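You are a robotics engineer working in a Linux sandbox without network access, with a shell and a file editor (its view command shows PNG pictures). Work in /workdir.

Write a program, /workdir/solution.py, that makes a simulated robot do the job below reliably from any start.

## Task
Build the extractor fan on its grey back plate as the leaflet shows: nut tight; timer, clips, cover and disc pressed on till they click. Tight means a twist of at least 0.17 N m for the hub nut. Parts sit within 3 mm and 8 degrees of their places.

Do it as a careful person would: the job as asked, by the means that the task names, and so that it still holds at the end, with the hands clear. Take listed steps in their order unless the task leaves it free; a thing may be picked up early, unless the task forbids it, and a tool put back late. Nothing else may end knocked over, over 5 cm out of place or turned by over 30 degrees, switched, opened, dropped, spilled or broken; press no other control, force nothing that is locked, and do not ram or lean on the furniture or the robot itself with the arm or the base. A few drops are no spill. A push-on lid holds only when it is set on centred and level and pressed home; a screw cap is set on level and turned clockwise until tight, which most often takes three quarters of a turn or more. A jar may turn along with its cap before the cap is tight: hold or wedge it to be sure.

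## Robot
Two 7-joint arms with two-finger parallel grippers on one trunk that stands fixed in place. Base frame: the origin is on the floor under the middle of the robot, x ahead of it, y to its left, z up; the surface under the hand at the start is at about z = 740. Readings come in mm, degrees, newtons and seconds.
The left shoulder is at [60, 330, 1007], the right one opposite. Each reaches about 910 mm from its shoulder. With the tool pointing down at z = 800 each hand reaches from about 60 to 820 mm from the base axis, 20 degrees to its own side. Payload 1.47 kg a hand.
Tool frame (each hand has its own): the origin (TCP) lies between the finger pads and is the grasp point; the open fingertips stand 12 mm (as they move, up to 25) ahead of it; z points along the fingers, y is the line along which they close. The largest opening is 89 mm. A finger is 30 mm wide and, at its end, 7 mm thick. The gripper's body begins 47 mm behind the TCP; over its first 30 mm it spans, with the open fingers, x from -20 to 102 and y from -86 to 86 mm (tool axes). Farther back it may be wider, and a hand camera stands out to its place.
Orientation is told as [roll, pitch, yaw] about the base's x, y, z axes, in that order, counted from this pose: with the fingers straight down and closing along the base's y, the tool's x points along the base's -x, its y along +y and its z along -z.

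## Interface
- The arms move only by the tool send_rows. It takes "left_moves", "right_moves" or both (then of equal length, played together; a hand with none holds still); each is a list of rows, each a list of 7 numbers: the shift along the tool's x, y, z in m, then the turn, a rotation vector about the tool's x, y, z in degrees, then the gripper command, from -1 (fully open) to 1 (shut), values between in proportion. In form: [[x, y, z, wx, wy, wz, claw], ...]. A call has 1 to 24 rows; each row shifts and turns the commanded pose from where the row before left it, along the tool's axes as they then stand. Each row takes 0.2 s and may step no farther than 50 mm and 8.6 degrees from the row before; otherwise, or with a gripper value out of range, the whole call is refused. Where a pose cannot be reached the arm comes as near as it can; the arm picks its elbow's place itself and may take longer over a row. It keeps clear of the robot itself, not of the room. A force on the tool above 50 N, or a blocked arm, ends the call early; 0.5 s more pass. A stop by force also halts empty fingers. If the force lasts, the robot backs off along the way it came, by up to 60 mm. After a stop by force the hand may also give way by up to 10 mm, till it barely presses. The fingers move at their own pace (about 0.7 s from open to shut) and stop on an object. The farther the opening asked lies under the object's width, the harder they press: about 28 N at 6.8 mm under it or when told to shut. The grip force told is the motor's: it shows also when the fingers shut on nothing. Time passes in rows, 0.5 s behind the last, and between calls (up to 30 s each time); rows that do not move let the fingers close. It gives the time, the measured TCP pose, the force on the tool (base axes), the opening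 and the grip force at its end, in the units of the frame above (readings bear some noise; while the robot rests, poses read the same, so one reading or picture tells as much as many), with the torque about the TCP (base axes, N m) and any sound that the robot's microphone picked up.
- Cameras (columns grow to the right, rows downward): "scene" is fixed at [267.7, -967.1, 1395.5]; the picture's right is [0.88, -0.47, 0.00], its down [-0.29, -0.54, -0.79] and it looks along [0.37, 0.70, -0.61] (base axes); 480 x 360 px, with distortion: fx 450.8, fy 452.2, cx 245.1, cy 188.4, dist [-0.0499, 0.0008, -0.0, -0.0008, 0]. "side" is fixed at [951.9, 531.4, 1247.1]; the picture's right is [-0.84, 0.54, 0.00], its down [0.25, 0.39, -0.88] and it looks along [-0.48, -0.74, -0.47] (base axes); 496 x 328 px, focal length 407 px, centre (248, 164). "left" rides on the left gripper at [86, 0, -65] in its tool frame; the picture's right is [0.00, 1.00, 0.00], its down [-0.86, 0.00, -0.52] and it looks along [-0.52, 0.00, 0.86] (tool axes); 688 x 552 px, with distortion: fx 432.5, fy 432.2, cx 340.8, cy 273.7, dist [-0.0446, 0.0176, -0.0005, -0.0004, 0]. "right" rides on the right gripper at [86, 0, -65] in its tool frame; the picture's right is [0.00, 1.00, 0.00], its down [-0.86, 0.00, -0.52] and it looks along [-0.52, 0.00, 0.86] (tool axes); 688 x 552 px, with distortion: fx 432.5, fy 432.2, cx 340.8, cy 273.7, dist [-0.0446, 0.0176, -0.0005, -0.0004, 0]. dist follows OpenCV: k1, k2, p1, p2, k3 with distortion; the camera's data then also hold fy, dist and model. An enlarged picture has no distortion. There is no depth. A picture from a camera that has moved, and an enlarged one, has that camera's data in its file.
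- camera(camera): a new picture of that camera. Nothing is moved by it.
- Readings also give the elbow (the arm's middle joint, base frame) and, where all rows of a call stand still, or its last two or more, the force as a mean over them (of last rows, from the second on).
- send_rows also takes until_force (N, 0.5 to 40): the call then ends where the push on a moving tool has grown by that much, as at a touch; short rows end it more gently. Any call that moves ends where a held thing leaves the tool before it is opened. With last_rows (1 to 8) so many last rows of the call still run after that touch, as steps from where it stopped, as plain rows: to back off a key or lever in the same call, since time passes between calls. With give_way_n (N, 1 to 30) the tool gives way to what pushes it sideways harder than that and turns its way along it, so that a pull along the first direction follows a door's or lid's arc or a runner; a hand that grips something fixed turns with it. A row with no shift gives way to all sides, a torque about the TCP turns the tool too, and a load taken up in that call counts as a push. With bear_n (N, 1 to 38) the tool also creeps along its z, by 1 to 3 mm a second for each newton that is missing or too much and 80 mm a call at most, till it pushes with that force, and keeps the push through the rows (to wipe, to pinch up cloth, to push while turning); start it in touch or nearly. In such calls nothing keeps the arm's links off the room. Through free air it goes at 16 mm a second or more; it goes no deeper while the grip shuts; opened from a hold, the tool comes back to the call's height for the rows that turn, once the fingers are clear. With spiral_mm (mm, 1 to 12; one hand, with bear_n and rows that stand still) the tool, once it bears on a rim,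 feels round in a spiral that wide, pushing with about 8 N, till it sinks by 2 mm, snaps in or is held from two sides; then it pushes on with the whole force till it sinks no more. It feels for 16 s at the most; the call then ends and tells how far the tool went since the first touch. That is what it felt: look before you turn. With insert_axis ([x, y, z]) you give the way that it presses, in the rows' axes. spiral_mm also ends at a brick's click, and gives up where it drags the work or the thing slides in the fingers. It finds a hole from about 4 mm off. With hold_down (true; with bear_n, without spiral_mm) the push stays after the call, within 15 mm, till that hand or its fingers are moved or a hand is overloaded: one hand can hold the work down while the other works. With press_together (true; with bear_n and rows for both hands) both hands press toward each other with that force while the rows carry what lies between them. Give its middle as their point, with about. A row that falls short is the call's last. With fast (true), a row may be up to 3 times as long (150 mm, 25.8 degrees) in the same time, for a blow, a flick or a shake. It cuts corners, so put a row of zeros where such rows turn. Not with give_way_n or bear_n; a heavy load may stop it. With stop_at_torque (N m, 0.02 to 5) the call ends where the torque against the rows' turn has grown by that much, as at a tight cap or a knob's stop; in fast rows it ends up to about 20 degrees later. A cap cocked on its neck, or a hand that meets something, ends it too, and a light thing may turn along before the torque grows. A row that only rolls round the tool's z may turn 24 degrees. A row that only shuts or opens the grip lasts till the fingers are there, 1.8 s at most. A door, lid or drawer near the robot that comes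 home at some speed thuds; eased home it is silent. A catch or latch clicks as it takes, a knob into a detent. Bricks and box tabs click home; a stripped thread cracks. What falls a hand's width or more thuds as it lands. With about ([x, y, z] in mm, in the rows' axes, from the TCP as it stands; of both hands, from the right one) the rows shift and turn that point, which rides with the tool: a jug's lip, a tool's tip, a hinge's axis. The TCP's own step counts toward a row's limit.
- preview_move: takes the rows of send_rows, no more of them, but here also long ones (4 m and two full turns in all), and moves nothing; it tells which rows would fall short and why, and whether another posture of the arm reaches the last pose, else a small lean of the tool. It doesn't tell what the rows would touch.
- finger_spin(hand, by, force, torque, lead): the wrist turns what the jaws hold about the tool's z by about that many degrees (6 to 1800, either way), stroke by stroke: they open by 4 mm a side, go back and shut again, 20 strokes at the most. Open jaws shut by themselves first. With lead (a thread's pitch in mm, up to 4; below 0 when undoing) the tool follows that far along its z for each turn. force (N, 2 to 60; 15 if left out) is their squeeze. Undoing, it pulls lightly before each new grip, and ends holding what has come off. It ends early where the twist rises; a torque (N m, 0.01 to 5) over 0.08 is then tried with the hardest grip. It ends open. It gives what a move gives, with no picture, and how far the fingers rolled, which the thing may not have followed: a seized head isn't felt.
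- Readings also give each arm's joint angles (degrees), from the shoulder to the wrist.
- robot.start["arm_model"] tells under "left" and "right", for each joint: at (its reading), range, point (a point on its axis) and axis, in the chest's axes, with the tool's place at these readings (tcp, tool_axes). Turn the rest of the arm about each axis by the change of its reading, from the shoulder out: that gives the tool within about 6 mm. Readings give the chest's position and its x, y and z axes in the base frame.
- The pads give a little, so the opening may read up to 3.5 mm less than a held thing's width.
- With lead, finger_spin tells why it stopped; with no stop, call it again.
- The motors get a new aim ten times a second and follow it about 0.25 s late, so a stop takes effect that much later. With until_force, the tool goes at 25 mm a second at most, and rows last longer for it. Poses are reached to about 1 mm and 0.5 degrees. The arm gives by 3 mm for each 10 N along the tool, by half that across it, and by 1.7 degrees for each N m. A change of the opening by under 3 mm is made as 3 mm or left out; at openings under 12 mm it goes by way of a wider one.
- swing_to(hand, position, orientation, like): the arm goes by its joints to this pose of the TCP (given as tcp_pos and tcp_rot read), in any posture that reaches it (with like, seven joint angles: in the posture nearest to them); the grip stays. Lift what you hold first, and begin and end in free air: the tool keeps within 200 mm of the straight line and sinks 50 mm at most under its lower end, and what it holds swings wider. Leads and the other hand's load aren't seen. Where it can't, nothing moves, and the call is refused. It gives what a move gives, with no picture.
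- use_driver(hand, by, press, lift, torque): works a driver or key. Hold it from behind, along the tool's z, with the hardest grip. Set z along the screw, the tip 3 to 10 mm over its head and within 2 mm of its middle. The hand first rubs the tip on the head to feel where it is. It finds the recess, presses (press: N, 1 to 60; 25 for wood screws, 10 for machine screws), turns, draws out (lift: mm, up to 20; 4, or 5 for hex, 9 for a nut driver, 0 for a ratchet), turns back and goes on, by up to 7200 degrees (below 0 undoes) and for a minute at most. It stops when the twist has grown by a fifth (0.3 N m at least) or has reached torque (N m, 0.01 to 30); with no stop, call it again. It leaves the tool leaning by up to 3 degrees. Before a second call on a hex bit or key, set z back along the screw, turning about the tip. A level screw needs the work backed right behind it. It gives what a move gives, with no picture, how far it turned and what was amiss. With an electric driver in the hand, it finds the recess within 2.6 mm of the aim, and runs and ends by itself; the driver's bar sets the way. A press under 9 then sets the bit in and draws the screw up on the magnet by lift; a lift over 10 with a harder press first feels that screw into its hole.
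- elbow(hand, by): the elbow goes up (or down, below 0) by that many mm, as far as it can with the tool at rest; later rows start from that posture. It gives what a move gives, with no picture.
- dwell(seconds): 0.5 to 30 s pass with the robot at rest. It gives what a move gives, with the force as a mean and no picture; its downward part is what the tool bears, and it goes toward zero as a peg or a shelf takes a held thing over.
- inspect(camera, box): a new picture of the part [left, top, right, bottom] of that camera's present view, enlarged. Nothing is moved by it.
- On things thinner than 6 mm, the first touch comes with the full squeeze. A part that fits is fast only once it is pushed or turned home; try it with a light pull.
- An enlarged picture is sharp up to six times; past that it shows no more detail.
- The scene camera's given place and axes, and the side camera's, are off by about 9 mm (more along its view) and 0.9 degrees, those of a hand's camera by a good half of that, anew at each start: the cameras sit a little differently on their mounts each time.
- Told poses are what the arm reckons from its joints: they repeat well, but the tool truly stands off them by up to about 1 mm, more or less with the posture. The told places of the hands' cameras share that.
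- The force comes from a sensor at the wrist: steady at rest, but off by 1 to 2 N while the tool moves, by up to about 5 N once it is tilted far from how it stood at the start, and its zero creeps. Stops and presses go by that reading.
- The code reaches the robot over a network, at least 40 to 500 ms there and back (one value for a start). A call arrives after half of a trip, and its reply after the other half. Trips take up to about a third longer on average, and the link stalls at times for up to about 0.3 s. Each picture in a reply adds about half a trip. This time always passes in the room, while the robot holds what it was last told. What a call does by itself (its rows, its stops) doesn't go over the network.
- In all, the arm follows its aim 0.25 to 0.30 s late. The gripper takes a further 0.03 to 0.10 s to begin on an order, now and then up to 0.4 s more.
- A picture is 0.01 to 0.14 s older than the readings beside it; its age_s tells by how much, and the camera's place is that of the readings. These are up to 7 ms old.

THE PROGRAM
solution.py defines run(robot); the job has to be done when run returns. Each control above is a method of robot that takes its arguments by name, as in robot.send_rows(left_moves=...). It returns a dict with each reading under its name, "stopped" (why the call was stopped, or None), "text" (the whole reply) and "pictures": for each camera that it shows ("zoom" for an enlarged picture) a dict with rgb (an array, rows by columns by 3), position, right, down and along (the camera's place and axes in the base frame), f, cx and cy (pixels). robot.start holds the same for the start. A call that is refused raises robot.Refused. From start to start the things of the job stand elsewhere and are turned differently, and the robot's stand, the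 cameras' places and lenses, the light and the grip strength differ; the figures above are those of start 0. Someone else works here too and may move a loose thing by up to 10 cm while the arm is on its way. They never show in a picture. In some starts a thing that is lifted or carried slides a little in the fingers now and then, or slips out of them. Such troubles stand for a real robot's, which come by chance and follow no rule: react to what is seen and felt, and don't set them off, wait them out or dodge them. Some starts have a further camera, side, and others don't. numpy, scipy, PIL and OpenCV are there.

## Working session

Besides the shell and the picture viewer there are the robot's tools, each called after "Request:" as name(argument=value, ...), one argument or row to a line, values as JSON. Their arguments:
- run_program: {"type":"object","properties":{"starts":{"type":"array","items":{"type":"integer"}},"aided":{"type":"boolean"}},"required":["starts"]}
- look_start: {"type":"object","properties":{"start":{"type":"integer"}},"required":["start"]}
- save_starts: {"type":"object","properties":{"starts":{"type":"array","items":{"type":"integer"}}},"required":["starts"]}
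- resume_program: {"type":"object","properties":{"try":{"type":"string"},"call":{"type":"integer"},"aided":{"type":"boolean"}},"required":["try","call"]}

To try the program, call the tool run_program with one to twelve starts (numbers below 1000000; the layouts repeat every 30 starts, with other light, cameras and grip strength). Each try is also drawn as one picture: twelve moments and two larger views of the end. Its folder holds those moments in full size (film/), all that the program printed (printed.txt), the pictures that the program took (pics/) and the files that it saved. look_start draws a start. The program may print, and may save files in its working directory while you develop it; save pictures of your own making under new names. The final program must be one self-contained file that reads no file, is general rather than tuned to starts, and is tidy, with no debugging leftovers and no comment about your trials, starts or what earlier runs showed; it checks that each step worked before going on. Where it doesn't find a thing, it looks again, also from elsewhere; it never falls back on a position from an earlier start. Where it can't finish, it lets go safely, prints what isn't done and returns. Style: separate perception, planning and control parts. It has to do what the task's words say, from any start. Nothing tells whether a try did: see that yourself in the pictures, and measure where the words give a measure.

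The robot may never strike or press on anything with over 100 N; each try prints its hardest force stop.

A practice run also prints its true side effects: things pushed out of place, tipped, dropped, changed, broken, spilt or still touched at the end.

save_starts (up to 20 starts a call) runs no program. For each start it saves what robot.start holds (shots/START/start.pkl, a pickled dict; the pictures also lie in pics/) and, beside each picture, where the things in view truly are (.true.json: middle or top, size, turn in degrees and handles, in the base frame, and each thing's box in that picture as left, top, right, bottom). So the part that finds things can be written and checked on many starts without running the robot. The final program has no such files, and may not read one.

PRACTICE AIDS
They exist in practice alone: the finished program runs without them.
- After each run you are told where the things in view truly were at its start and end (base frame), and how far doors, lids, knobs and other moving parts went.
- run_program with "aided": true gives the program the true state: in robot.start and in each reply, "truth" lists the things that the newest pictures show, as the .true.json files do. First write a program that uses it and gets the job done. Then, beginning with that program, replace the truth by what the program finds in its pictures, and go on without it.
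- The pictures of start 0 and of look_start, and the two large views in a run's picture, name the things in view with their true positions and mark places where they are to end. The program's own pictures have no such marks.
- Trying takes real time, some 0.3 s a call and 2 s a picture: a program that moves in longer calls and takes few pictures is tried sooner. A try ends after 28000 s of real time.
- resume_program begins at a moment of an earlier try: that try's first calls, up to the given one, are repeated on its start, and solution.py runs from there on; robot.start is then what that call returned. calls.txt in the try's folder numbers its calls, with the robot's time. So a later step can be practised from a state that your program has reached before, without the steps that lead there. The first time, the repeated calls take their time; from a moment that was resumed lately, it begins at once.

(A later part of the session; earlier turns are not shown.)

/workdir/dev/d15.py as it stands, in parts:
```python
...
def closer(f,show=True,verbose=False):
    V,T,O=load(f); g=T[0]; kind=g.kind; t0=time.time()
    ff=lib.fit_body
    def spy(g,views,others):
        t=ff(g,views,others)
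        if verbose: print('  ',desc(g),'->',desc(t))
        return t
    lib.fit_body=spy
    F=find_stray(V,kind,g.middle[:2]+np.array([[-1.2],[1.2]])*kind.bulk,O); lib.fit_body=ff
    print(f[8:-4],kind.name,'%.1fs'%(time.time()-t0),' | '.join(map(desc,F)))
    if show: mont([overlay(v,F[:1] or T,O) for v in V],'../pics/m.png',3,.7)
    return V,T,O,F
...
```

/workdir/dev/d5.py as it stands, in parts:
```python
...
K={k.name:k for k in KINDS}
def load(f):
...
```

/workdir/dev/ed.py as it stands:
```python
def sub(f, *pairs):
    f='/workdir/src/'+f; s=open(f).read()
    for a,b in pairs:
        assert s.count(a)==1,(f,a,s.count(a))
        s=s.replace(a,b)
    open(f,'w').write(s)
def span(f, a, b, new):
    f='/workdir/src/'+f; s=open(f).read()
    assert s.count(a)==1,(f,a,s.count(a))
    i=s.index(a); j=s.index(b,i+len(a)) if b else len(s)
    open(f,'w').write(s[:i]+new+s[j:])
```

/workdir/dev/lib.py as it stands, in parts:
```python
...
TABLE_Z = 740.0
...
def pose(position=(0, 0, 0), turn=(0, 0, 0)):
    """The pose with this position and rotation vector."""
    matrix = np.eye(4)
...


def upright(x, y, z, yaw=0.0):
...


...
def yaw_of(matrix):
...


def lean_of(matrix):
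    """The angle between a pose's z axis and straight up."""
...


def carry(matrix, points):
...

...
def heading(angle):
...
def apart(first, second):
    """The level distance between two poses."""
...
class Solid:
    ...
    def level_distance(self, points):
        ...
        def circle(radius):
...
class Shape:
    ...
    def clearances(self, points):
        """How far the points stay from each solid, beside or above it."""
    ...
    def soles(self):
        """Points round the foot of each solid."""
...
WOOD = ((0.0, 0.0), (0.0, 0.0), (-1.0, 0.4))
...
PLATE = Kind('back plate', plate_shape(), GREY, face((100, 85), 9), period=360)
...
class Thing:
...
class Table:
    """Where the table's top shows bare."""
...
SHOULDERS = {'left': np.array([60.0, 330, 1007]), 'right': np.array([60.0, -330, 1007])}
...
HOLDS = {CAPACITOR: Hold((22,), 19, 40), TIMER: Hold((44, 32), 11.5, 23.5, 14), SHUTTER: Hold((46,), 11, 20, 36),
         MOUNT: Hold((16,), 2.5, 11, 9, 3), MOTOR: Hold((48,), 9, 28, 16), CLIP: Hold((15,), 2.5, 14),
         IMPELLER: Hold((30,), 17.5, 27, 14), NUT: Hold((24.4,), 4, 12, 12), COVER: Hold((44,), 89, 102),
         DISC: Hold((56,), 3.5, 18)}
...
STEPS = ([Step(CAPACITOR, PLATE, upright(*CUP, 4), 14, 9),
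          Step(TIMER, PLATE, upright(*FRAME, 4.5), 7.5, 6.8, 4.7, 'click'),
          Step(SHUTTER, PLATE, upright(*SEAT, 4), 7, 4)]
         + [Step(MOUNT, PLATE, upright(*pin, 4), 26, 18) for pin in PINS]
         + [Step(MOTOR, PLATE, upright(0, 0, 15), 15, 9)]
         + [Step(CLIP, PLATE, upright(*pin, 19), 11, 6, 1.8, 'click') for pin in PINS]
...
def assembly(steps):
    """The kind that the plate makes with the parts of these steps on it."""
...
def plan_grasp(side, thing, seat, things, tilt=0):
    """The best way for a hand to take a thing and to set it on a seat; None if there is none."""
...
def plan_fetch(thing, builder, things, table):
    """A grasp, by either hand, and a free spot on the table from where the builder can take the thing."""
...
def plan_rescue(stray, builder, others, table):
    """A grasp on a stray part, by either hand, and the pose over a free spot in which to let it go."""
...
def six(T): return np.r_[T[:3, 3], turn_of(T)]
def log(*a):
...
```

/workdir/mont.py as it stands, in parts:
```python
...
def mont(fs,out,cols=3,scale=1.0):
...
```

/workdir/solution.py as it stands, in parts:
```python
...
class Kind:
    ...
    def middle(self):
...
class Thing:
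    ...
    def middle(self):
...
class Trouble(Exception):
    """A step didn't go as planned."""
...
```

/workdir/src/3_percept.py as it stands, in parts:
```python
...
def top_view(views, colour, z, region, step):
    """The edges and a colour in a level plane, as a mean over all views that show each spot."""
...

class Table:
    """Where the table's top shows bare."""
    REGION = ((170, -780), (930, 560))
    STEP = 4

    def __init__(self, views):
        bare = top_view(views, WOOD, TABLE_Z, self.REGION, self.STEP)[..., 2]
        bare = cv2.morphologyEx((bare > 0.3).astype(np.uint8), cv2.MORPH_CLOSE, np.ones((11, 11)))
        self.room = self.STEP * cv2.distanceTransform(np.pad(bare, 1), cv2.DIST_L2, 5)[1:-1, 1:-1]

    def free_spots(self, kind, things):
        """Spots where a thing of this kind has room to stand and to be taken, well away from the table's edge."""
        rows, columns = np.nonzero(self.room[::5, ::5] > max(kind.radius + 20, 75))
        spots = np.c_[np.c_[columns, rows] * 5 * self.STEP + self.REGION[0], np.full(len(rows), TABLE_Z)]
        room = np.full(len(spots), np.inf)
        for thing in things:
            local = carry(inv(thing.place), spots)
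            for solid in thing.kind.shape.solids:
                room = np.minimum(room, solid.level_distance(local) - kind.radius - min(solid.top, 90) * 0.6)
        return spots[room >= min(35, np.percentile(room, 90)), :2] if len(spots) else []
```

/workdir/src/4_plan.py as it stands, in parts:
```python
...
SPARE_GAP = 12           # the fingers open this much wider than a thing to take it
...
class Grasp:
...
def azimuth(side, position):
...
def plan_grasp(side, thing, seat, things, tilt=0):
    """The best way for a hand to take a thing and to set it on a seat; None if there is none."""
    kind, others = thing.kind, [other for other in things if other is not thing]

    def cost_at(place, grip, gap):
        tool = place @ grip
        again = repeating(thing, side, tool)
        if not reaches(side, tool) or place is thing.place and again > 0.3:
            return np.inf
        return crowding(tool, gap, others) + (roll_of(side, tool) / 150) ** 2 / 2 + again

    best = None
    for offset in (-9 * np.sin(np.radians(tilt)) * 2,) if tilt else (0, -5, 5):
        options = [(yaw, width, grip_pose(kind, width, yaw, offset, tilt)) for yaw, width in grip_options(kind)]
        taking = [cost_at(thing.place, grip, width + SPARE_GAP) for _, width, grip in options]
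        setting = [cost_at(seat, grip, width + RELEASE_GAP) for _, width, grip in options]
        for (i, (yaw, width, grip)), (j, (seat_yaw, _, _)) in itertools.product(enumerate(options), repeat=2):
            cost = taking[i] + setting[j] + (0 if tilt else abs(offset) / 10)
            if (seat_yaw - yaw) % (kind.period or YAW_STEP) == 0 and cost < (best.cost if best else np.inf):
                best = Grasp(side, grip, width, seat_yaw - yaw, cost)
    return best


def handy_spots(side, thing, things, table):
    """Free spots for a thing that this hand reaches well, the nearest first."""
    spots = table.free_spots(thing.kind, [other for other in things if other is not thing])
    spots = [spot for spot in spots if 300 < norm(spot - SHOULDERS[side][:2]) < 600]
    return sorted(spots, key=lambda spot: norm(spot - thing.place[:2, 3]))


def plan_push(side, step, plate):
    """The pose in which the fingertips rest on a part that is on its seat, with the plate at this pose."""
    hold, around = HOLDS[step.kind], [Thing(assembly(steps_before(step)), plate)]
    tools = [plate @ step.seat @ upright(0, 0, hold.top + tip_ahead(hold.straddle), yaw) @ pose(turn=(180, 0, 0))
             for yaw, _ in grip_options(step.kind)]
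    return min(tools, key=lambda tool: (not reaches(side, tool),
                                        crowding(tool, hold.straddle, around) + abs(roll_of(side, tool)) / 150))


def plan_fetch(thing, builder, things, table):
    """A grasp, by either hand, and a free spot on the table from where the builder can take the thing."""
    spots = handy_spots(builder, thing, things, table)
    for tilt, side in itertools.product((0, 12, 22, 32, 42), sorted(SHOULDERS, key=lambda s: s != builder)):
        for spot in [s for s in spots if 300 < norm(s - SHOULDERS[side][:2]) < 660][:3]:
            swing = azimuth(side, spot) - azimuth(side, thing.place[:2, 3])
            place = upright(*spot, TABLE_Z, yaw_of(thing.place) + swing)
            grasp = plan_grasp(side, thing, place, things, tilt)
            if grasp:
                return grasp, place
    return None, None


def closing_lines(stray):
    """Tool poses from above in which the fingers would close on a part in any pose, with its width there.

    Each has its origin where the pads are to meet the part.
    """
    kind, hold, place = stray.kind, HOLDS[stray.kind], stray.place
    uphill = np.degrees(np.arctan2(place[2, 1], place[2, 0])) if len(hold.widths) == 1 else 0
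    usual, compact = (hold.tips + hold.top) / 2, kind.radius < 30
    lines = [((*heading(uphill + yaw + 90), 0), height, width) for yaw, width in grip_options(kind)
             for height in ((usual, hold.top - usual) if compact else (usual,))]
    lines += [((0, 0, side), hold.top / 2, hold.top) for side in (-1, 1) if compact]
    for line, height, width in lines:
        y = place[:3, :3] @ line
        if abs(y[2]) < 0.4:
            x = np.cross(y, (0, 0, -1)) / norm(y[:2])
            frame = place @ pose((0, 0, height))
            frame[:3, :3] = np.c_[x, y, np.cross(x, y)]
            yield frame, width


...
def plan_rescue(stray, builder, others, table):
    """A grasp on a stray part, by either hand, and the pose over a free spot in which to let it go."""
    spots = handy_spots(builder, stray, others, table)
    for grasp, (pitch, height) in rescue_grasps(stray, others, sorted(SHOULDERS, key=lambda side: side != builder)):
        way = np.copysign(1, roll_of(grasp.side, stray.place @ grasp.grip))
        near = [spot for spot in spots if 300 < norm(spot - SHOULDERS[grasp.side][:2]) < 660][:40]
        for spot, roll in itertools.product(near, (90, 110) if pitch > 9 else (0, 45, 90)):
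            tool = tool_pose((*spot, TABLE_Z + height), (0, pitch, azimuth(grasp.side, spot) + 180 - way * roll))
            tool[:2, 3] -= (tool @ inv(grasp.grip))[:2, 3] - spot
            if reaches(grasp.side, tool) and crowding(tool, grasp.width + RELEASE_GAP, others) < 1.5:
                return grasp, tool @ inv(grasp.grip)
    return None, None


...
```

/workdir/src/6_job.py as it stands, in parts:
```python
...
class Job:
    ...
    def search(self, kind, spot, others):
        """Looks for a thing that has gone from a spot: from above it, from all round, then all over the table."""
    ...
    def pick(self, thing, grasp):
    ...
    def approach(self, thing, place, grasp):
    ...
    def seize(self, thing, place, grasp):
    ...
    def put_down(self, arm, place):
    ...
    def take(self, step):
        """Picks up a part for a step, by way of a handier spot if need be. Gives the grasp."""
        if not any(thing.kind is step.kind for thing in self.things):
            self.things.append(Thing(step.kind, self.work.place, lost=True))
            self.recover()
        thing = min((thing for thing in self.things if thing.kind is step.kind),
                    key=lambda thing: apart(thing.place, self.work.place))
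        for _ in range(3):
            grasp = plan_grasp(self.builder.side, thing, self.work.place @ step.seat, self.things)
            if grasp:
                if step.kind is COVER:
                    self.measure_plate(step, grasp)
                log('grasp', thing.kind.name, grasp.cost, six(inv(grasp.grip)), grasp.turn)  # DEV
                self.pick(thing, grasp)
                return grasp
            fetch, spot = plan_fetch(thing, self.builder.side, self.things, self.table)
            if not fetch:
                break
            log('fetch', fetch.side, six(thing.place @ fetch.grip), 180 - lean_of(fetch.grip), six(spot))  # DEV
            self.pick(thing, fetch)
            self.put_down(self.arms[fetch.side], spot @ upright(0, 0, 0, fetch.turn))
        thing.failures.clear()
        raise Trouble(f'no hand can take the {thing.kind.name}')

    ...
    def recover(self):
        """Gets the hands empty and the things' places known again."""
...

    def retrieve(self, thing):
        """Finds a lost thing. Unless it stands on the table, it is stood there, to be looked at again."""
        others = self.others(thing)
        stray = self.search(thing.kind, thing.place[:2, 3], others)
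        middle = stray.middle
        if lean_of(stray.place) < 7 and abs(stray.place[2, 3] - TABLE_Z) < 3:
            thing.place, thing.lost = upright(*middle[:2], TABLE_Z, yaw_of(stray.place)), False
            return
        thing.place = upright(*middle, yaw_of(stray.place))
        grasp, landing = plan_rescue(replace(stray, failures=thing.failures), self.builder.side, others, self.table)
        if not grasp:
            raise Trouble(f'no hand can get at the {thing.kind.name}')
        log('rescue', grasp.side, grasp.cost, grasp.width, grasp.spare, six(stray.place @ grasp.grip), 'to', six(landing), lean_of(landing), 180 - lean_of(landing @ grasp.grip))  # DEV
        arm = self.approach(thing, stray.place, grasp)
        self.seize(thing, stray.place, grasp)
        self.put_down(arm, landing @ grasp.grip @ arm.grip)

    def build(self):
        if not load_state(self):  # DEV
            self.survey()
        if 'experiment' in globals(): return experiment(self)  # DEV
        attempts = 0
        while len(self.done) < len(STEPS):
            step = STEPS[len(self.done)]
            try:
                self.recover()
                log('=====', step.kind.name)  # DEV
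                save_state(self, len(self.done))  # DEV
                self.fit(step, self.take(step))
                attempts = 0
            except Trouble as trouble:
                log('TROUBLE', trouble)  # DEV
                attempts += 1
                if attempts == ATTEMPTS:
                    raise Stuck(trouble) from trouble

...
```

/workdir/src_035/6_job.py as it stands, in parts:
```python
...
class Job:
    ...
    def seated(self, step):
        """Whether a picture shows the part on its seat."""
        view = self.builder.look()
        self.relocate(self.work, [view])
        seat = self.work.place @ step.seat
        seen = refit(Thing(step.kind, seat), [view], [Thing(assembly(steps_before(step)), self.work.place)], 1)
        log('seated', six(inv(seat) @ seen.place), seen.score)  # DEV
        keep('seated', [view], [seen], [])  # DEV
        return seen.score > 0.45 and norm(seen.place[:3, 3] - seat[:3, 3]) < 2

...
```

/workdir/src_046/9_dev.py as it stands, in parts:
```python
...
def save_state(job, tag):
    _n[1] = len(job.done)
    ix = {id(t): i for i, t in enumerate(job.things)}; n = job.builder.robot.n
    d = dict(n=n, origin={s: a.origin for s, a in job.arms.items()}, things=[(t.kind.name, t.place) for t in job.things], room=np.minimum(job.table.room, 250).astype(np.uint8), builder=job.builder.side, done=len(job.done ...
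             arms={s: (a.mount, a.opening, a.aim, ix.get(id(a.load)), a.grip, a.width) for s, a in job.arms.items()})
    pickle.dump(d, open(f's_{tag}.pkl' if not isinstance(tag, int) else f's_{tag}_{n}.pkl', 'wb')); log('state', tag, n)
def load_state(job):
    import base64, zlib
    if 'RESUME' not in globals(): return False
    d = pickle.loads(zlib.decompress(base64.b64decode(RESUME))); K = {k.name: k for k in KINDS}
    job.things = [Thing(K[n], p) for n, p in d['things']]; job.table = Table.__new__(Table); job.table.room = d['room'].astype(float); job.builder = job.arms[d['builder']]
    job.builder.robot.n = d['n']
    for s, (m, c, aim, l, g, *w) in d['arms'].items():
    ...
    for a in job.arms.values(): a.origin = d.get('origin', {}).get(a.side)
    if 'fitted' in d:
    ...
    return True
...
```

```bash
cd /workdir/dev; cat > p2.py <<'E'
# offline planning over all layouts
from d5 import *
from multiprocessing import Pool
import time
R=pickle.load(open('layouts.pkl','rb'))
def sim(a):
    i,seed=a; rng=np.random.default_rng(seed*100+i); t0=time.time()
    table=Table.__new__(Table); table.room=R[i][0].astype(float); things=[Thing(K[n],p.copy()) for n,p in R[i][1]]
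    work=next(t for t in things if t.kind is PLATE); side=min(SHOULDERS,key=lambda s:norm(work.place[:3,3]-SHOULDERS[s])); out=''; bad=0
    def shove(thing,most=100):
        for _ in range(200):
            p=pose((*(rng.uniform(20,most)*heading(rng.uniform(0,360))),0))@thing.place@upright(0,0,0,rng.uniform(-25,25))
            c,r=((p[:2,3]-Table.REGION[0])/4).round().astype(int)
            if not(0<=r<table.room.shape[0] and 0<=c<table.room.shape[1]) or table.room[r,c]<min(thing.kind.radius+10,60) and thing.kind.size<60: continue
            pts=carry(p,thing.kind.shape.soles)
            if all(min(s.level_distance(carry(inv(o.place),pts)).min() for s in o.kind.shape.solids)>10 for o in things if o is not thing): thing.place=p; return
    if seed:
        work.place=pose((*rng.uniform(-3,3,2),0))@work.place
        for t in things:
            if t.kind in HOLDS: shove(t)
    for n,step in enumerate(STEPS):
        thing=min((t for t in things if t.kind is step.kind),key=lambda t:apart(t.place,work.place)); tag=''
        for _ in range(3):
            g=plan_grasp(side,thing,work.place@step.seat,things)
            if g: break
            f,spot=plan_fetch(thing,side,things,table)
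            if not f: break
            tag+=f.side[0]+('%d'%round(180-lean_of(f.grip)) if lean_of(f.grip)<179 else ''); thing.place=spot@upright(0,0,0,f.turn)
        if not g: tag+='FAIL%s'%thing.place[:2,3].round(); bad+=1
        if tag: out+=f' {step.kind.name[:4]}:{tag}'
        things.remove(thing); work.kind=assembly(STEPS[:n+1])
    return bad,f'{i}/{seed} {side[0]} {work.place[:2,3].round()} {time.time()-t0:.0f}s{out}'
if __name__=='__main__':
    seeds=eval(sys.argv[1]); L=eval(sys.argv[2]) if len(sys.argv)>2 else range(30)
    with Pool(2) as p:
        for bad,s in p.imap(sim,[(i,s) for s in seeds for i in L]):
            if bad or len(seeds)==1: print(s,flush=True)
E
time python3 p2.py [0]
```

```text
0/0 r [ 492. -231.] 9s time:FAIL[545. 209.] moto:FAIL[778. -88.] nut:l
1/0 r [ 359. -196.] 8s time:l
2/0 r [ 467. -213.] 9s time:l shut:l impe:l
3/0 r [ 567. -258.] 8s impe:l
4/0 r [ 490. -271.] 9s moun:l clip:l
5/0 r [ 368. -248.] 7s
6/0 r [ 451. -246.] 7s
7/0 r [ 557. -283.] 8s moun:l
8/0 r [ 431. -176.] 8s impe:l nut:l
9/0 r [ 545. -156.] 9s moun:l moto:l
10/0 r [ 368. -174.] 12s shut:l moun:l impe:l
11/0 r [ 496. -254.] 9s clip:l
12/0 r [ 527. -235.] 11s capa:l moun:l clip:l
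13/0 r [ 352. -233.] 9s shut:l impe:l
14/0 r [ 432. -305.] 7s
15/0 r [ 444. -215.] 7s impe:l
16/0 r [ 444. -183.] 9s capa:l time:l nut:l
17/0 r [ 404. -163.] 12s capa:l moun:l impe:l
18/0 r [ 577. -185.] 13s capa:l moun:l clip:l clip:l
19/0 r [ 381. -211.] 11s time:l impe:l nut:l
20/0 r [ 526. -164.] 11s shut:l moun:l moun:l clip:l impe:l
21/0 r [ 616. -233.] 12s moun:l moun:l clip:l impe:l nut:l
22/0 r [ 441. -160.] 11s shut:l12 impe:l
23/0 r [ 464. -268.] 9s nut:l
24/0 r [ 372. -274.] 7s
25/0 r [ 525. -316.] 7s
26/0 r [ 454. -171.] 7s
27/0 r [ 636. -163.] 17s capa:r22 shut:r12 moun:r12 moun:r22 clip:r12 clip:l32 impe:FAIL[627. 330.] disc:r12
28/0 r [ 470. -345.] 7s
29/0 r [ 604. -312.] 10s capa:l impe:r12
real	2m26.347s
user	4m35.629s
sys	0m0.141s
```

```bash
cd /workdir/dev; cat > p3.py <<'E'
from p2 import *
ims=[]
for i in eval(sys.argv[1]):
    room=R[i][0]; im=cv2.cvtColor(np.clip(room*2+40*(room>0),0,255).astype(np.uint8),cv2.COLOR_GRAY2BGR); im[room>75,0]=0
    im=cv2.resize(im,None,fx=2,fy=2,interpolation=0); P=lambda p:tuple(((np.array(p[:2])-Table.REGION[0])/2).astype(int).tolist())
    for n,p in R[i][1]:
        for q in carry(p,K[n].shape.soles[:200]): cv2.circle(im,P(q),1,(0,0,255),-1)
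    cv2.circle(im,P(SHOULDERS['right']),300,(0,255,0)); cv2.circle(im,P(SHOULDERS['left']),330,(255,0,0)); cv2.putText(im,str(i),(5,20),0,.7,(255,255,255))
    ims.append(im)
mont(ims,'../pics/m.png',min(len(ims),10),float(sys.argv[2]))
E
python3 p3.py 'range(30)' .42
```

```text
(no output)
```

View /workdir/pics/m.png

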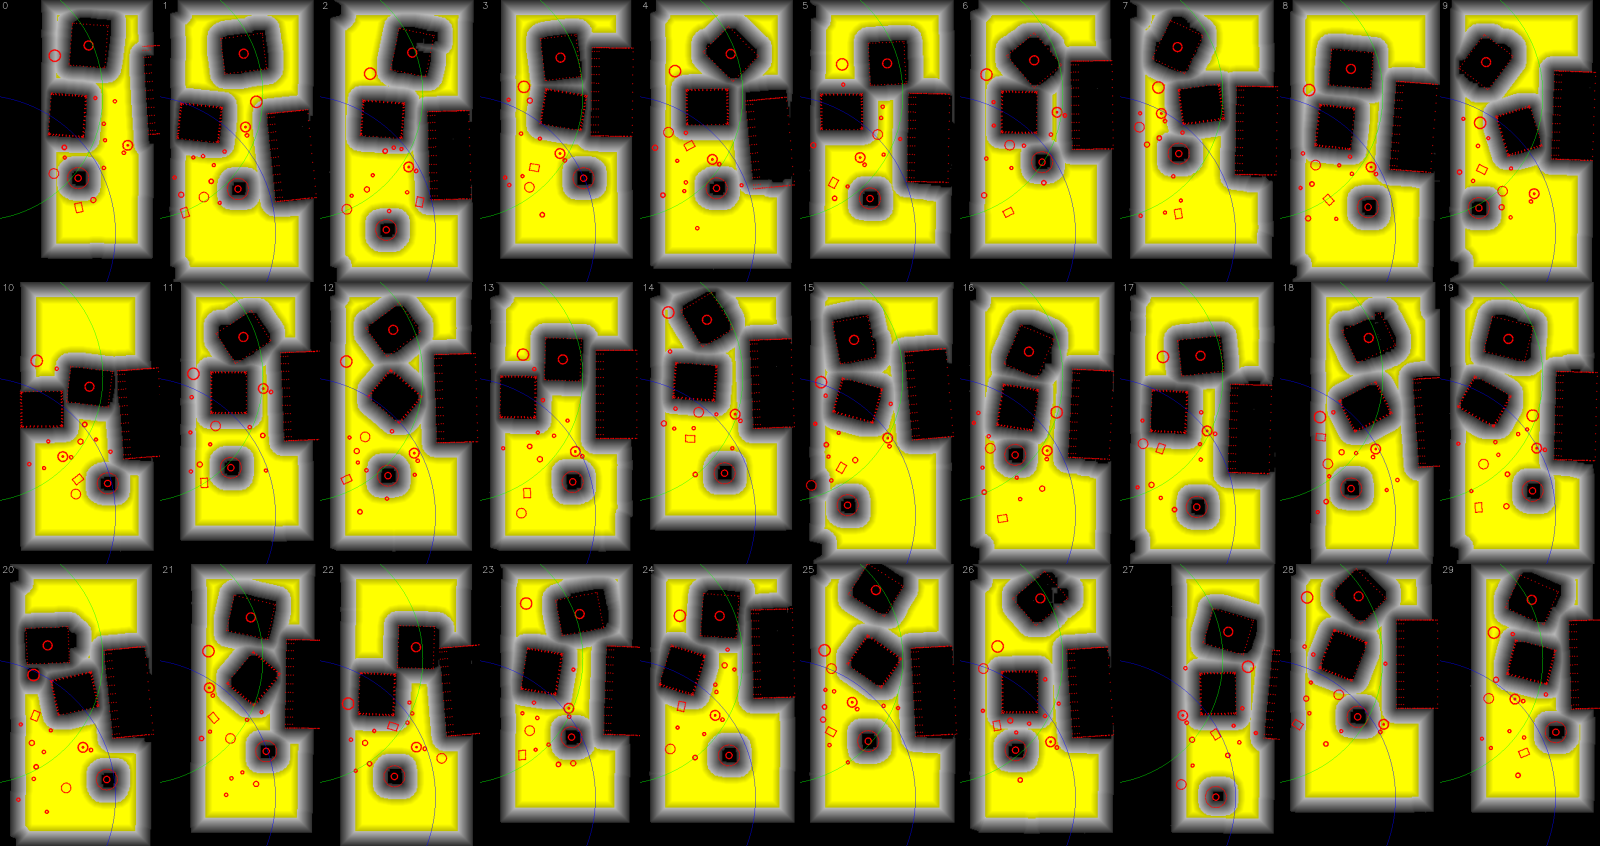

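```bash
cd /workdir; python3 - <<'E'
import sys; sys.path.insert(0,'dev')
from ed import *
span('3_percept.py','class Table:',None,'''class Table:
    """The table's top: how far each spot of it lies from its edge."""
    REGION = ((170, -780), (930, 560))
    STEP = 4

    def __init__(self, views):
        bare = top_view(views, WOOD, TABLE_Z, self.REGION, self.STEP)[..., 2]
        bare = cv2.morphologyEx((bare > 0.3).astype(np.uint8), cv2.MORPH_CLOSE, np.ones((11, 11)))
        self.inset = self.inset_of(bare)

    def inset_of(self, bare):
        bare = cv2.morphologyEx(bare, cv2.MORPH_OPEN, np.ones((7, 7)))
        outlines, _ = cv2.findContours(bare, cv2.RETR_EXTERNAL, cv2.CHAIN_APPROX_SIMPLE)
        wide = [outline for outline in outlines if cv2.contourArea(outline) * self.STEP ** 2 > 200 ** 2]
        if wide:
            cv2.fillConvexPoly(bare, cv2.convexHull(np.vstack(wide)), 1)
        return self.STEP * cv2.distanceTransform(np.pad(bare, 1), cv2.DIST_L2, 5)[1:-1, 1:-1]

    def free_spots(self, kind, things):
        """Spots where a thing of this kind can stand, and by how much the edge and the things cramp each."""
        rows, columns = 5 * np.array(np.nonzero(self.inset[::5, ::5] > max(kind.radius + 15, 40)))
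        spots = np.c_[np.c_[columns, rows] * self.STEP + self.REGION[0], np.full(len(rows), TABLE_Z)]
        gaps, cramps = np.full(len(spots), np.inf), np.maximum(75 - self.inset[rows, columns], 0)
        for thing in things:
            local = carry(inv(thing.place), spots)
            for solid in thing.kind.shape.solids:
                gap = solid.level_distance(local) - kind.radius
                gaps, cramps = np.minimum(gaps, gap), np.maximum(cramps, 35 + min(solid.top, 90) * 0.6 - gap)
        return spots[gaps > 10, :2], cramps[gaps > 10]
''')
span('4_plan.py','def handy_spots','def plan_push','''def handy_spots(builder, side, thing, things, table):
    """Free spots where a hand can leave a thing for the builder; the near and roomy ones first."""
    spots, cramps = table.free_spots(thing.kind, [other for other in things if other is not thing])
    leaving, taking = (norm(spots - SHOULDERS[hand][:2], axis=1) for hand in (side, builder))
    costs = norm(spots - thing.place[:2, 3], axis=1) + 10 * (cramps + np.maximum(taking - 600, 0))
    order = np.argsort(costs)
    return spots[order[((np.minimum(leaving, taking) > 280) & (np.maximum(leaving, taking) < 660))[order]]]


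''')
span('4_plan.py','def plan_fetch','def closing_lines','''def plan_fetch(thing, builder, seat, things, table):
    """A grasp, by either hand, and a free spot on the table from where the builder can bring the thing to a seat."""
    others = [other for other in things if other is not thing]
    for tilt, side in itertools.product((0, 12, 22, 32, 42), sorted(SHOULDERS, key=lambda side: side != builder)):
        for spot in handy_spots(builder, side, thing, things, table)[:16:3]:
            swing = azimuth(side, spot) - azimuth(side, thing.place[:2, 3])
            place = upright(*spot, TABLE_Z, yaw_of(thing.place) + swing)
            grasp = plan_grasp(side, thing, place, things, tilt)
            if grasp and plan_grasp(builder, Thing(thing.kind, place @ upright(0, 0, 0, grasp.turn)), seat, others):
                return grasp, place
    return None, None


''')
sub('4_plan.py',("""    spots = handy_spots(builder, stray, others, table)
""",""),("""        near = [spot for spot in spots if 300 < norm(spot - SHOULDERS[grasp.side][:2]) < 660][:40]
        for spot, roll in itertools.product(near, (90""","""        spots = handy_spots(builder, grasp.side, stray, others, table)[:40]
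        for spot, roll in itertools.product(spots, (90"""),
("""        taking = [cost_at(thing.place, grip, width + SPARE_GAP) for _, width, grip in options]
""","""        taking = [cost_at(thing.place, grip, width + SPARE_GAP) for _, width, grip in options]
        if min(taking) == np.inf:
            continue
"""))
sub('6_job.py',("""        for _ in range(3):
            grasp = plan_grasp(self.builder.side, thing, self.work.place @ step.seat, self.things)
""","""        seat = self.work.place @ step.seat
        for _ in range(3):
            grasp = plan_grasp(self.builder.side, thing, seat, self.things)
"""),("plan_fetch(thing, self.builder.side, self.things, self.table)","plan_fetch(thing, self.builder.side, seat, self.things, self.table)"))
sub('9_dev.py',("job.table.room, 250","job.table.inset, 250"),("job.table.room = d['room'].astype(float)","job.table.inset = job.table.inset_of((d['room'] > 0).astype(np.uint8))"))
E
./build.sh; cd dev; sed -i 's/table.room=R\[i\]\[0\].astype(float)/table.room=table.inset=table.inset_of((R[i][0]>0).astype(np.uint8))/; s/plan_fetch(thing,side,things,table)/plan_fetch(thing,side,work.place@step.seat,things,table)/' p2.py; sed -i 's/room=R\[i\]\[0\];/room=Table.__new__(Table).inset_of((R[i][0]>0).astype(np.uint8));/' p3.py; python3 p3.py 'range(30)' .42; time python3 p2.py [0]
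```

```text
0/0 r [ 492. -231.] 9s time:l moto:r12 nut:l
1/0 r [ 359. -196.] 7s time:l
2/0 r [ 467. -213.] 9s time:l shut:l impe:l
3/0 r [ 567. -258.] 8s impe:l
4/0 r [ 490. -271.] 9s moun:l clip:l
5/0 r [ 368. -248.] 8s
6/0 r [ 451. -246.] 7s
7/0 r [ 557. -283.] 7s moun:l
8/0 r [ 431. -176.] 9s impe:l nut:l
9/0 r [ 545. -156.] 9s moun:l moto:l
10/0 r [ 368. -174.] 11s shut:l moun:l impe:l
11/0 r [ 496. -254.] 9s clip:l
12/0 r [ 527. -235.] 9s capa:l moun:l clip:l
13/0 r [ 352. -233.] 9s shut:l impe:l
14/0 r [ 432. -305.] 7s
15/0 r [ 444. -215.] 8s impe:l
16/0 r [ 444. -183.] 9s capa:l time:l nut:l
17/0 r [ 404. -163.] 10s capa:l moun:l impe:l
18/0 r [ 577. -185.] 9s capa:l moun:l clip:l clip:l
19/0 r [ 381. -211.] 8s time:l impe:l nut:l
20/0 r [ 526. -164.] 9s shut:l moun:l moun:l clip:l impe:l
21/0 r [ 616. -233.] 10s moun:l moun:l clip:l impe:l nut:l
22/0 r [ 441. -160.] 9s shut:l12 impe:l
23/0 r [ 464. -268.] 8s nut:l
24/0 r [ 372. -274.] 7s
25/0 r [ 525. -316.] 7s
26/0 r [ 454. -171.] 7s
27/0 r [ 636. -163.] 16s capa:l shut:l moun:r12 moun:l12 clip:r12 clip:l32 impe:l disc:r12
28/0 r [ 470. -345.] 7s
29/0 r [ 604. -312.] 8s capa:l impe:r12
real	2m11.267s
user	4m11.496s
sys	0m0.132s
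```

View /workdir/pics/m.png

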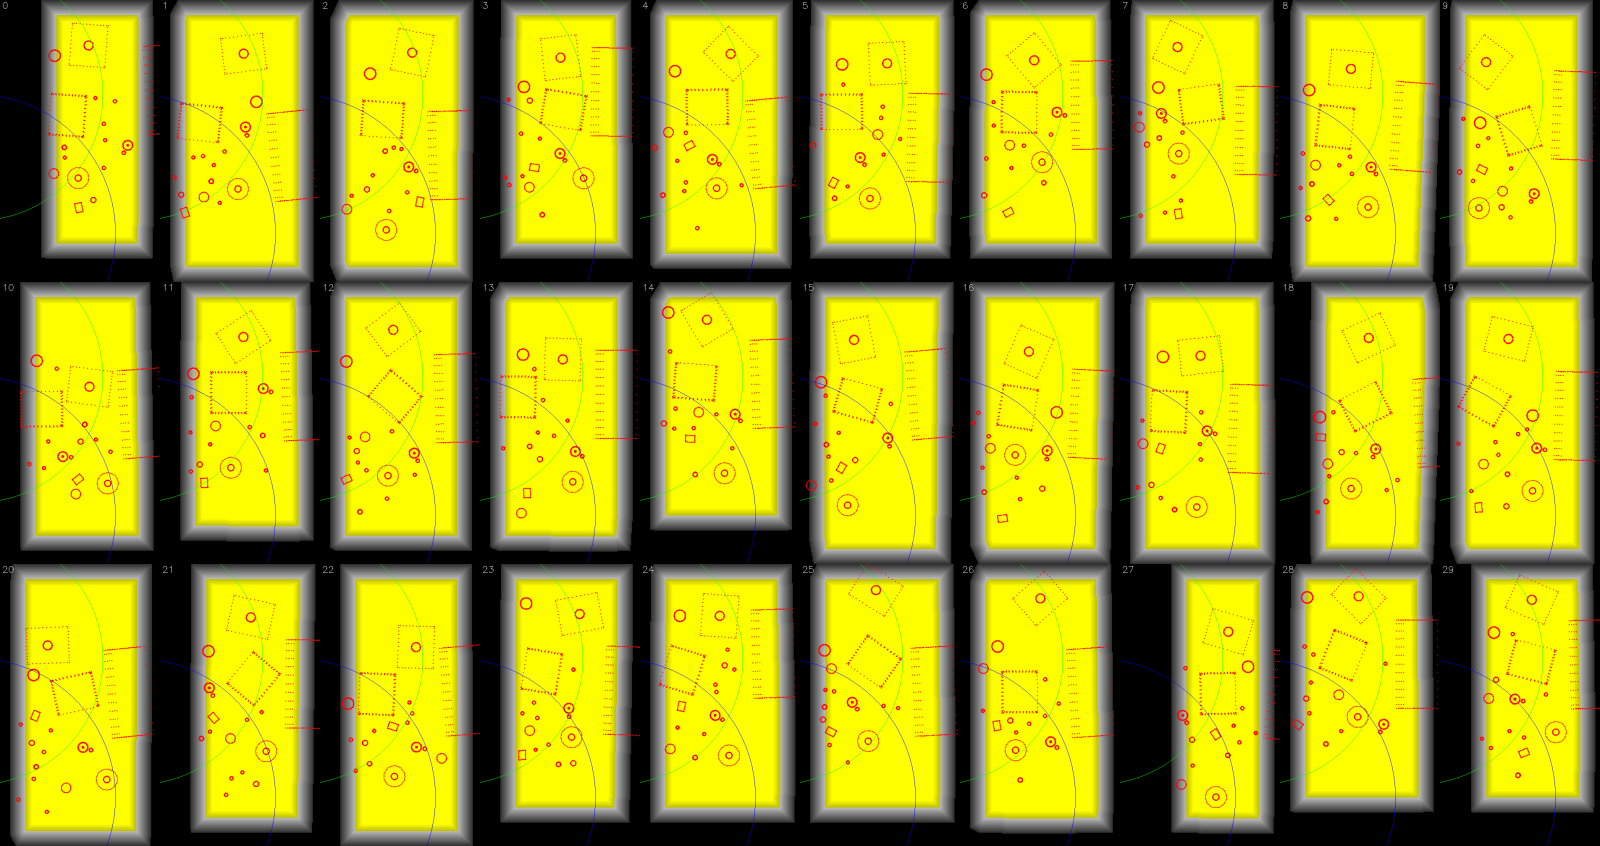

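```bash
cd /workdir/dev; time python3 p2.py [1,2,3] 2>&1 | cut -c1-220
```

```text
15/1 r [ 446. -215.] 10s moun:FAIL[ 667. -259.] impe:l
real	6m41.525s
user	12m51.308s
sys	0m0.213s
```

```bash
cd /workdir/dev; python3 - <<'E'
import p2
from p2 import *
orig=p2.plan_fetch
def spy(thing,side,seat,things,table):
    f,s=orig(thing,side,seat,things,table)
    if not f:
        O=[o for o in things if o is not thing]
        print([(o.kind.name,round(min(o.kind.shape.clearances(carry(inv(o.place),thing.place[:3,3]))))) for o in O])
        g,l=plan_rescue(thing,side,O,table); print(g and (g.side,g.cost,six(thing.place@g.grip),six(l)))
    return f,s
p2.plan_fetch=spy
print(sim((15,1)))
E
```

```text
[('cover', 269), ('leaflet', 18), ('back plate', 103), ('mount', 539), ('impeller', 585), ('nut', 426), ('disc', 390), ('clip', 487), ('clip', 358), ('clip', 422), ('motor', 253)]
('right', np.float64(2.327769790166094), array([ 657.6 , -251.96,  767.95,   57.46,  170.58,    0.  ]), array([ 630.  , -220.  ,  740.  ,    0.  ,    0.  ,  -79.08]))
(1, '15/1 r [ 446. -215.] 12s moun:FAIL[ 667. -259.] impe:l')
```

```bash
cd /workdir; grep -H "^moved" runs/0*/log.txt | cut -c6-120; for d in runs/04[2-6]*; do grep -H "does not stand where\|has been moved" $d/log.txt | cut -c6-120; done
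```

```text
014_start1/log.txt:moved capacitor [363.53 109.78 739.85   0.     0.     0.  ] 0.66
015_start1/log.txt:moved clip [379.96 -44.2  740.14   0.     0.     0.  ] 0.81
024_start6/log.txt:moved back plate [ 452.71 -243.34  740.28   -0.     -0.   -104.78] 0.57
026_start10/log.txt:moved back plate [ 359.06 -177.61  740.14    0.      0.    178.65] 0.48
026_start4/log.txt:moved back plate [ 480.04 -269.02  740.46    0.      0.     -1.08] 0.44
026_start4/log.txt:moved back plate [ 485.87 -269.58  740.27    0.      0.     -6.11] 0.63
026_start7/log.txt:moved capacitor [ 428.99 -181.36  739.96    0.      0.      0.  ] 0.66
026_start8/log.txt:moved capacitor [322.12  96.19 740.21   0.     0.     0.  ] 0.63
028_start11/log.txt:moved shutter [ 350.83 -145.61  739.99    0.      0.     16.94] 0.62
028_start5/log.txt:moved mount [ 342.4  -422.23  740.06    0.      0.      0.  ] 0.45
028_start5/log.txt:moved mount [ 342.76 -422.6   739.96    0.      0.      0.  ] 0.43
028_start5/log.txt:moved mount [ 343.36 -423.29  739.98    0.      0.      0.  ] 0.41
028_start5/log.txt:moved mount [ 610.01 -312.7   739.93    0.      0.      0.  ] 0.94
028_start5/log.txt:moved clip [ 390.94 -155.96  740.15    0.      0.      0.  ] 0.34
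028_start5/log.txt:moved clip [ 390.27 -154.62  740.29    0.      0.      0.  ] 0.41
028_start5/log.txt:moved clip [ 390.21 -153.28  740.3     0.      0.      0.  ] 0.38
028_start5/log.txt:moved clip [ 390.51 -151.69  740.31    0.      0.      0.  ] 0.42
028_start5/log.txt:moved clip [ 389.71 -150.53  740.35    0.      0.      0.  ] 0.34
036_start13/log.txt:moved timer [437.25 285.64 741.22   0.     0.    -3.63] 0.82
045_start16/log.txt:moved timer [426.27 347.78 740.6    0.     0.    81.71] 0.79
045_start22/log.txt:moved mount [503.89  20.04 739.81   0.     0.     0.  ] 0.93
046_start26/log.txt:moved mount [ 657.32 -260.45  740.08    0.      0.      0.  ] 0.9
046_start29/log.txt:moved impeller [635.46  14.33 740.26   0.     0.     0.  ] 0.77
042_start15/log.txt:TROUBLE the impeller does not stand where it stood
045_start16/log.txt:TROUBLE the timer has been moved
045_start17/log.txt:TROUBLE the shutter does not stand where it stood
045_start22/log.txt:TROUBLE the mount has been moved
046_start20/log.txt:TROUBLE the mount does not stand where it stood
046_start26/log.txt:TROUBLE the mount has been moved
046_start29/log.txt:TROUBLE the impeller has been moved
```

```bash
cd /workdir; python3 - <<'E'
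import sys; sys.path.insert(0,'dev')
from ed import *
sub('6_job.py',("""            if not fetch:
                break
            log('fetch', fetch.side, six(thing.place @ fetch.grip), 180 - lean_of(fetch.grip), six(spot))  # DEV
            self.pick(thing, fetch)
            self.put_down(self.arms[fetch.side], spot @ upright(0, 0, 0, fetch.turn))
        thing.failures.clear()
        raise""","""            if fetch:
                log('fetch', fetch.side, six(thing.place @ fetch.grip), 180 - lean_of(fetch.grip), six(spot))  # DEV
                self.pick(thing, fetch)
                self.put_down(self.arms[fetch.side], spot @ upright(0, 0, 0, fetch.turn))
            else:
                thing.failures.clear()
                self.rescue(thing, self.search(thing.kind, thing.place[:2, 3], self.others(thing)))
        raise"""))
span('6_job.py','    def retrieve(self, thing):','    def build(self):','''    def retrieve(self, thing):
        """Finds a lost thing. Unless it stands on the table, it is stood there, to be looked at again."""
        stray = self.search(thing.kind, thing.place[:2, 3], self.others(thing))
        if lean_of(stray.place) < 7 and abs(stray.place[2, 3] - TABLE_Z) < 3:
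            thing.place, thing.lost = upright(*stray.middle[:2], TABLE_Z, yaw_of(stray.place)), False
        else:
            self.rescue(thing, stray)

    def rescue(self, thing, stray):
        """Takes a thing from where it was found, however it lies or is hemmed in, and stands it on a free spot."""
        thing.place, stray.failures = upright(*stray.middle, yaw_of(stray.place)), thing.failures
        thing.lost = True
        grasp, landing = plan_rescue(stray, self.builder.side, self.others(thing), self.table)
        if not grasp:
            raise Trouble(f'no hand can get at the {thing.kind.name}')
        log('rescue', grasp.side, grasp.cost, grasp.width, grasp.spare, six(stray.place @ grasp.grip), 'to', six(landing), lean_of(landing), 180 - lean_of(landing @ grasp.grip))  # DEV
        arm = self.approach(thing, stray.place, grasp)
        self.seize(thing, stray.place, grasp)
        self.put_down(arm, landing @ grasp.grip @ arm.grip)

''')
E
sed -n '/def take(self/,/# ---- fitting/p' src/6_job.py; ./build.sh solution.py; ./build.sh
```

```text
    def take(self, step):
        """Picks up a part for a step, by way of a handier spot if need be. Gives the grasp."""
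        if not any(thing.kind is step.kind for thing in self.things):
            self.things.append(Thing(step.kind, self.work.place, lost=True))
            self.recover()
        thing = min((thing for thing in self.things if thing.kind is step.kind),
                    key=lambda thing: apart(thing.place, self.work.place))
        seat = self.work.place @ step.seat
        for _ in range(3):
            grasp = plan_grasp(self.builder.side, thing, seat, self.things)
            if grasp:
                if step.kind is COVER:
                    self.measure_plate(step, grasp)
                log('grasp', thing.kind.name, grasp.cost, six(inv(grasp.grip)), grasp.turn)  # DEV
                self.pick(thing, grasp)
                return grasp
            fetch, spot = plan_fetch(thing, self.builder.side, seat, self.things, self.table)
            if fetch:
                log('fetch', fetch.side, six(thing.place @ fetch.grip), 180 - lean_of(fetch.grip), six(spot))  # DEV
                self.pick(thing, fetch)
                self.put_down(self.arms[fetch.side], spot @ upright(0, 0, 0, fetch.turn))
            else:
                thing.failures.clear()
                self.rescue(thing, self.search(thing.kind, thing.place[:2, 3], self.others(thing)))
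        raise Trouble(f'no hand can take the {thing.kind.name}')

    # ---- fitting ----
```

```bash
cd /workdir; python3 - <<'E'
import sys; sys.path.insert(0,'dev')
from ed import *
sub('6_job.py',("""self.others(thing)))
        raise Trouble(f'no hand can take""","""self.others(thing)))
                self.recover()
        raise Trouble(f'no hand can take"""))
E
./build.sh solution.py; ./build.sh; python3 -c "import solution"; cat sm.sh rec.sh
```

```text
#!/bin/sh
# sm.sh RUNPREFIX: short summary of logs
for d in /workdir/runs/$1*; do echo "## $d $(cat $d/printed.txt | head -3 | tr '\n' ' ')"; python3 - $d/log.txt <<'P'
import sys,re
out=[];cur=''
for l in open(sys.argv[1]):
    l=re.sub(r'\s+',' ',l).replace('[ ','[').strip(); w=l.split(' ')
    num=lambda: [float(x) for x in re.findall(r'-?\d+\.?\d*',l)]
    if l.startswith('====='): out.append(cur); cur=w[1][:5]+':'
    elif l.startswith('TROUBLE'): cur+=' !!'+l[8:70]+'!!'
    elif l.startswith('fetch'): cur+=' fetch-'+w[1]+'-t%d'%num()[6]
    elif l.startswith('moved'): cur+=' MOVED'
    elif l.startswith('held'):
        n=num()
        if n[6]<.5 or max(map(abs,n[:3]))>1.2 or max(map(abs,n[3:6]))>1.2: cur+=' held'+str(n)
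    elif l.startswith('refit'):
        n=num()
        if n[6]<.47: cur+=' refit-%s%.2f'%(w[1][:4],n[6])
    elif l.startswith('down'): cur+=' d%.1f'%num()[2]
    elif l.startswith('pushed'): cur+=' p%.1f'%num()[0]
    elif l.startswith('seated'): cur+='' if num()[6]>.55 else ' seated%.2f'%num()[6]
    elif l.startswith('twists'): cur+=' T%.2f'%num()[-1]
    elif l.startswith('stroke'): last=w[2]; cur=re.sub(r' turned\S+','',cur)+' turned'+w[2]
    elif l.startswith('calibrate'): cur+=' cal%s'%w[2]
    elif l.startswith('found'): cur+='' if num()[6]>.42 else ' weak-'+w[1]+str(num()[6])
    elif l.startswith('.'):
        if 'heard' in l: cur+=' '+l.split('heard: ')[1].split()[0]+'@%.0f'%float(re.search(r'F \[\S+ \S+ ([^\] ]+)',l).group(1))
        if 'left the tool' in l: cur+=' LEFT'
        elif 'stopped' in l and 'as much as' not in l and 'torque grew' not in l: cur+=' STOP('+l.split('stopped')[1][:80]+')'
out.append(cur); print(' | '.join(out))
P
done
#!/bin/sh
# rec.sh RUNPREFIX: the recoveries in the logs
for d in /workdir/runs/$1*; do echo "## $d $(cat $d/printed.txt | tail -3 | tr '\n' ' ')"; python3 - $d/log.txt <<'Q'
import sys,re
out=[];cur='';t=0;last=None
for l in open(sys.argv[1]):
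    l=l.replace('np.float64','').replace('array',''); w=l.split()
    if not w: continue
    n=[float(x) for x in re.findall(r'-?\d+\.?\d*',l)]
    if w[0]=='.': t=n[0]
    if w[0]=='=====':
        cur+=' |'+w[1][:5]+'@%d'%t
    elif w[0]=='DROP': out.append(cur); cur='  DROP'
    elif w[0]=='TROUBLE': cur+=' !!'+('slip' if 'slipped' in l else l[8:70].strip())+'!!'
    elif w[0]=='guesses': cur+=' g'+str([(int(n[i]),int(n[i+1]),int(n[i+2]),n[i+6]) for i in range(2,len(n)-6,7)][:2]).replace(' ','')
    elif w[0]=='closer': cur+=' C'+str([(int(n[i]),int(n[i+1]),int(n[i+2]),'L%d'%n[i+6],n[i+7]) for i in range(0,len(n)-7,8)][:2]).replace(' ','').replace("'",'')
    elif w[0]=='keep' and w[2]=='closer': cur+='k'+w[1]
    elif w[0]=='rescue': cur+=' R(%s c%.1f w%d s%d lean%d pitch%d)'%(w[1],n[0],n[1],n[2],n[-2],n[-1])
    elif w[0]=='.' and 'stopped' in l and 'as much as' not in l and 'torque grew' not in l and 'left the tool' not in l: cur+=' STOP('+l.split('stopped')[1][:70]+')'
out.append(cur+' end@%d'%t); print('\n'.join(out))
Q
done
```

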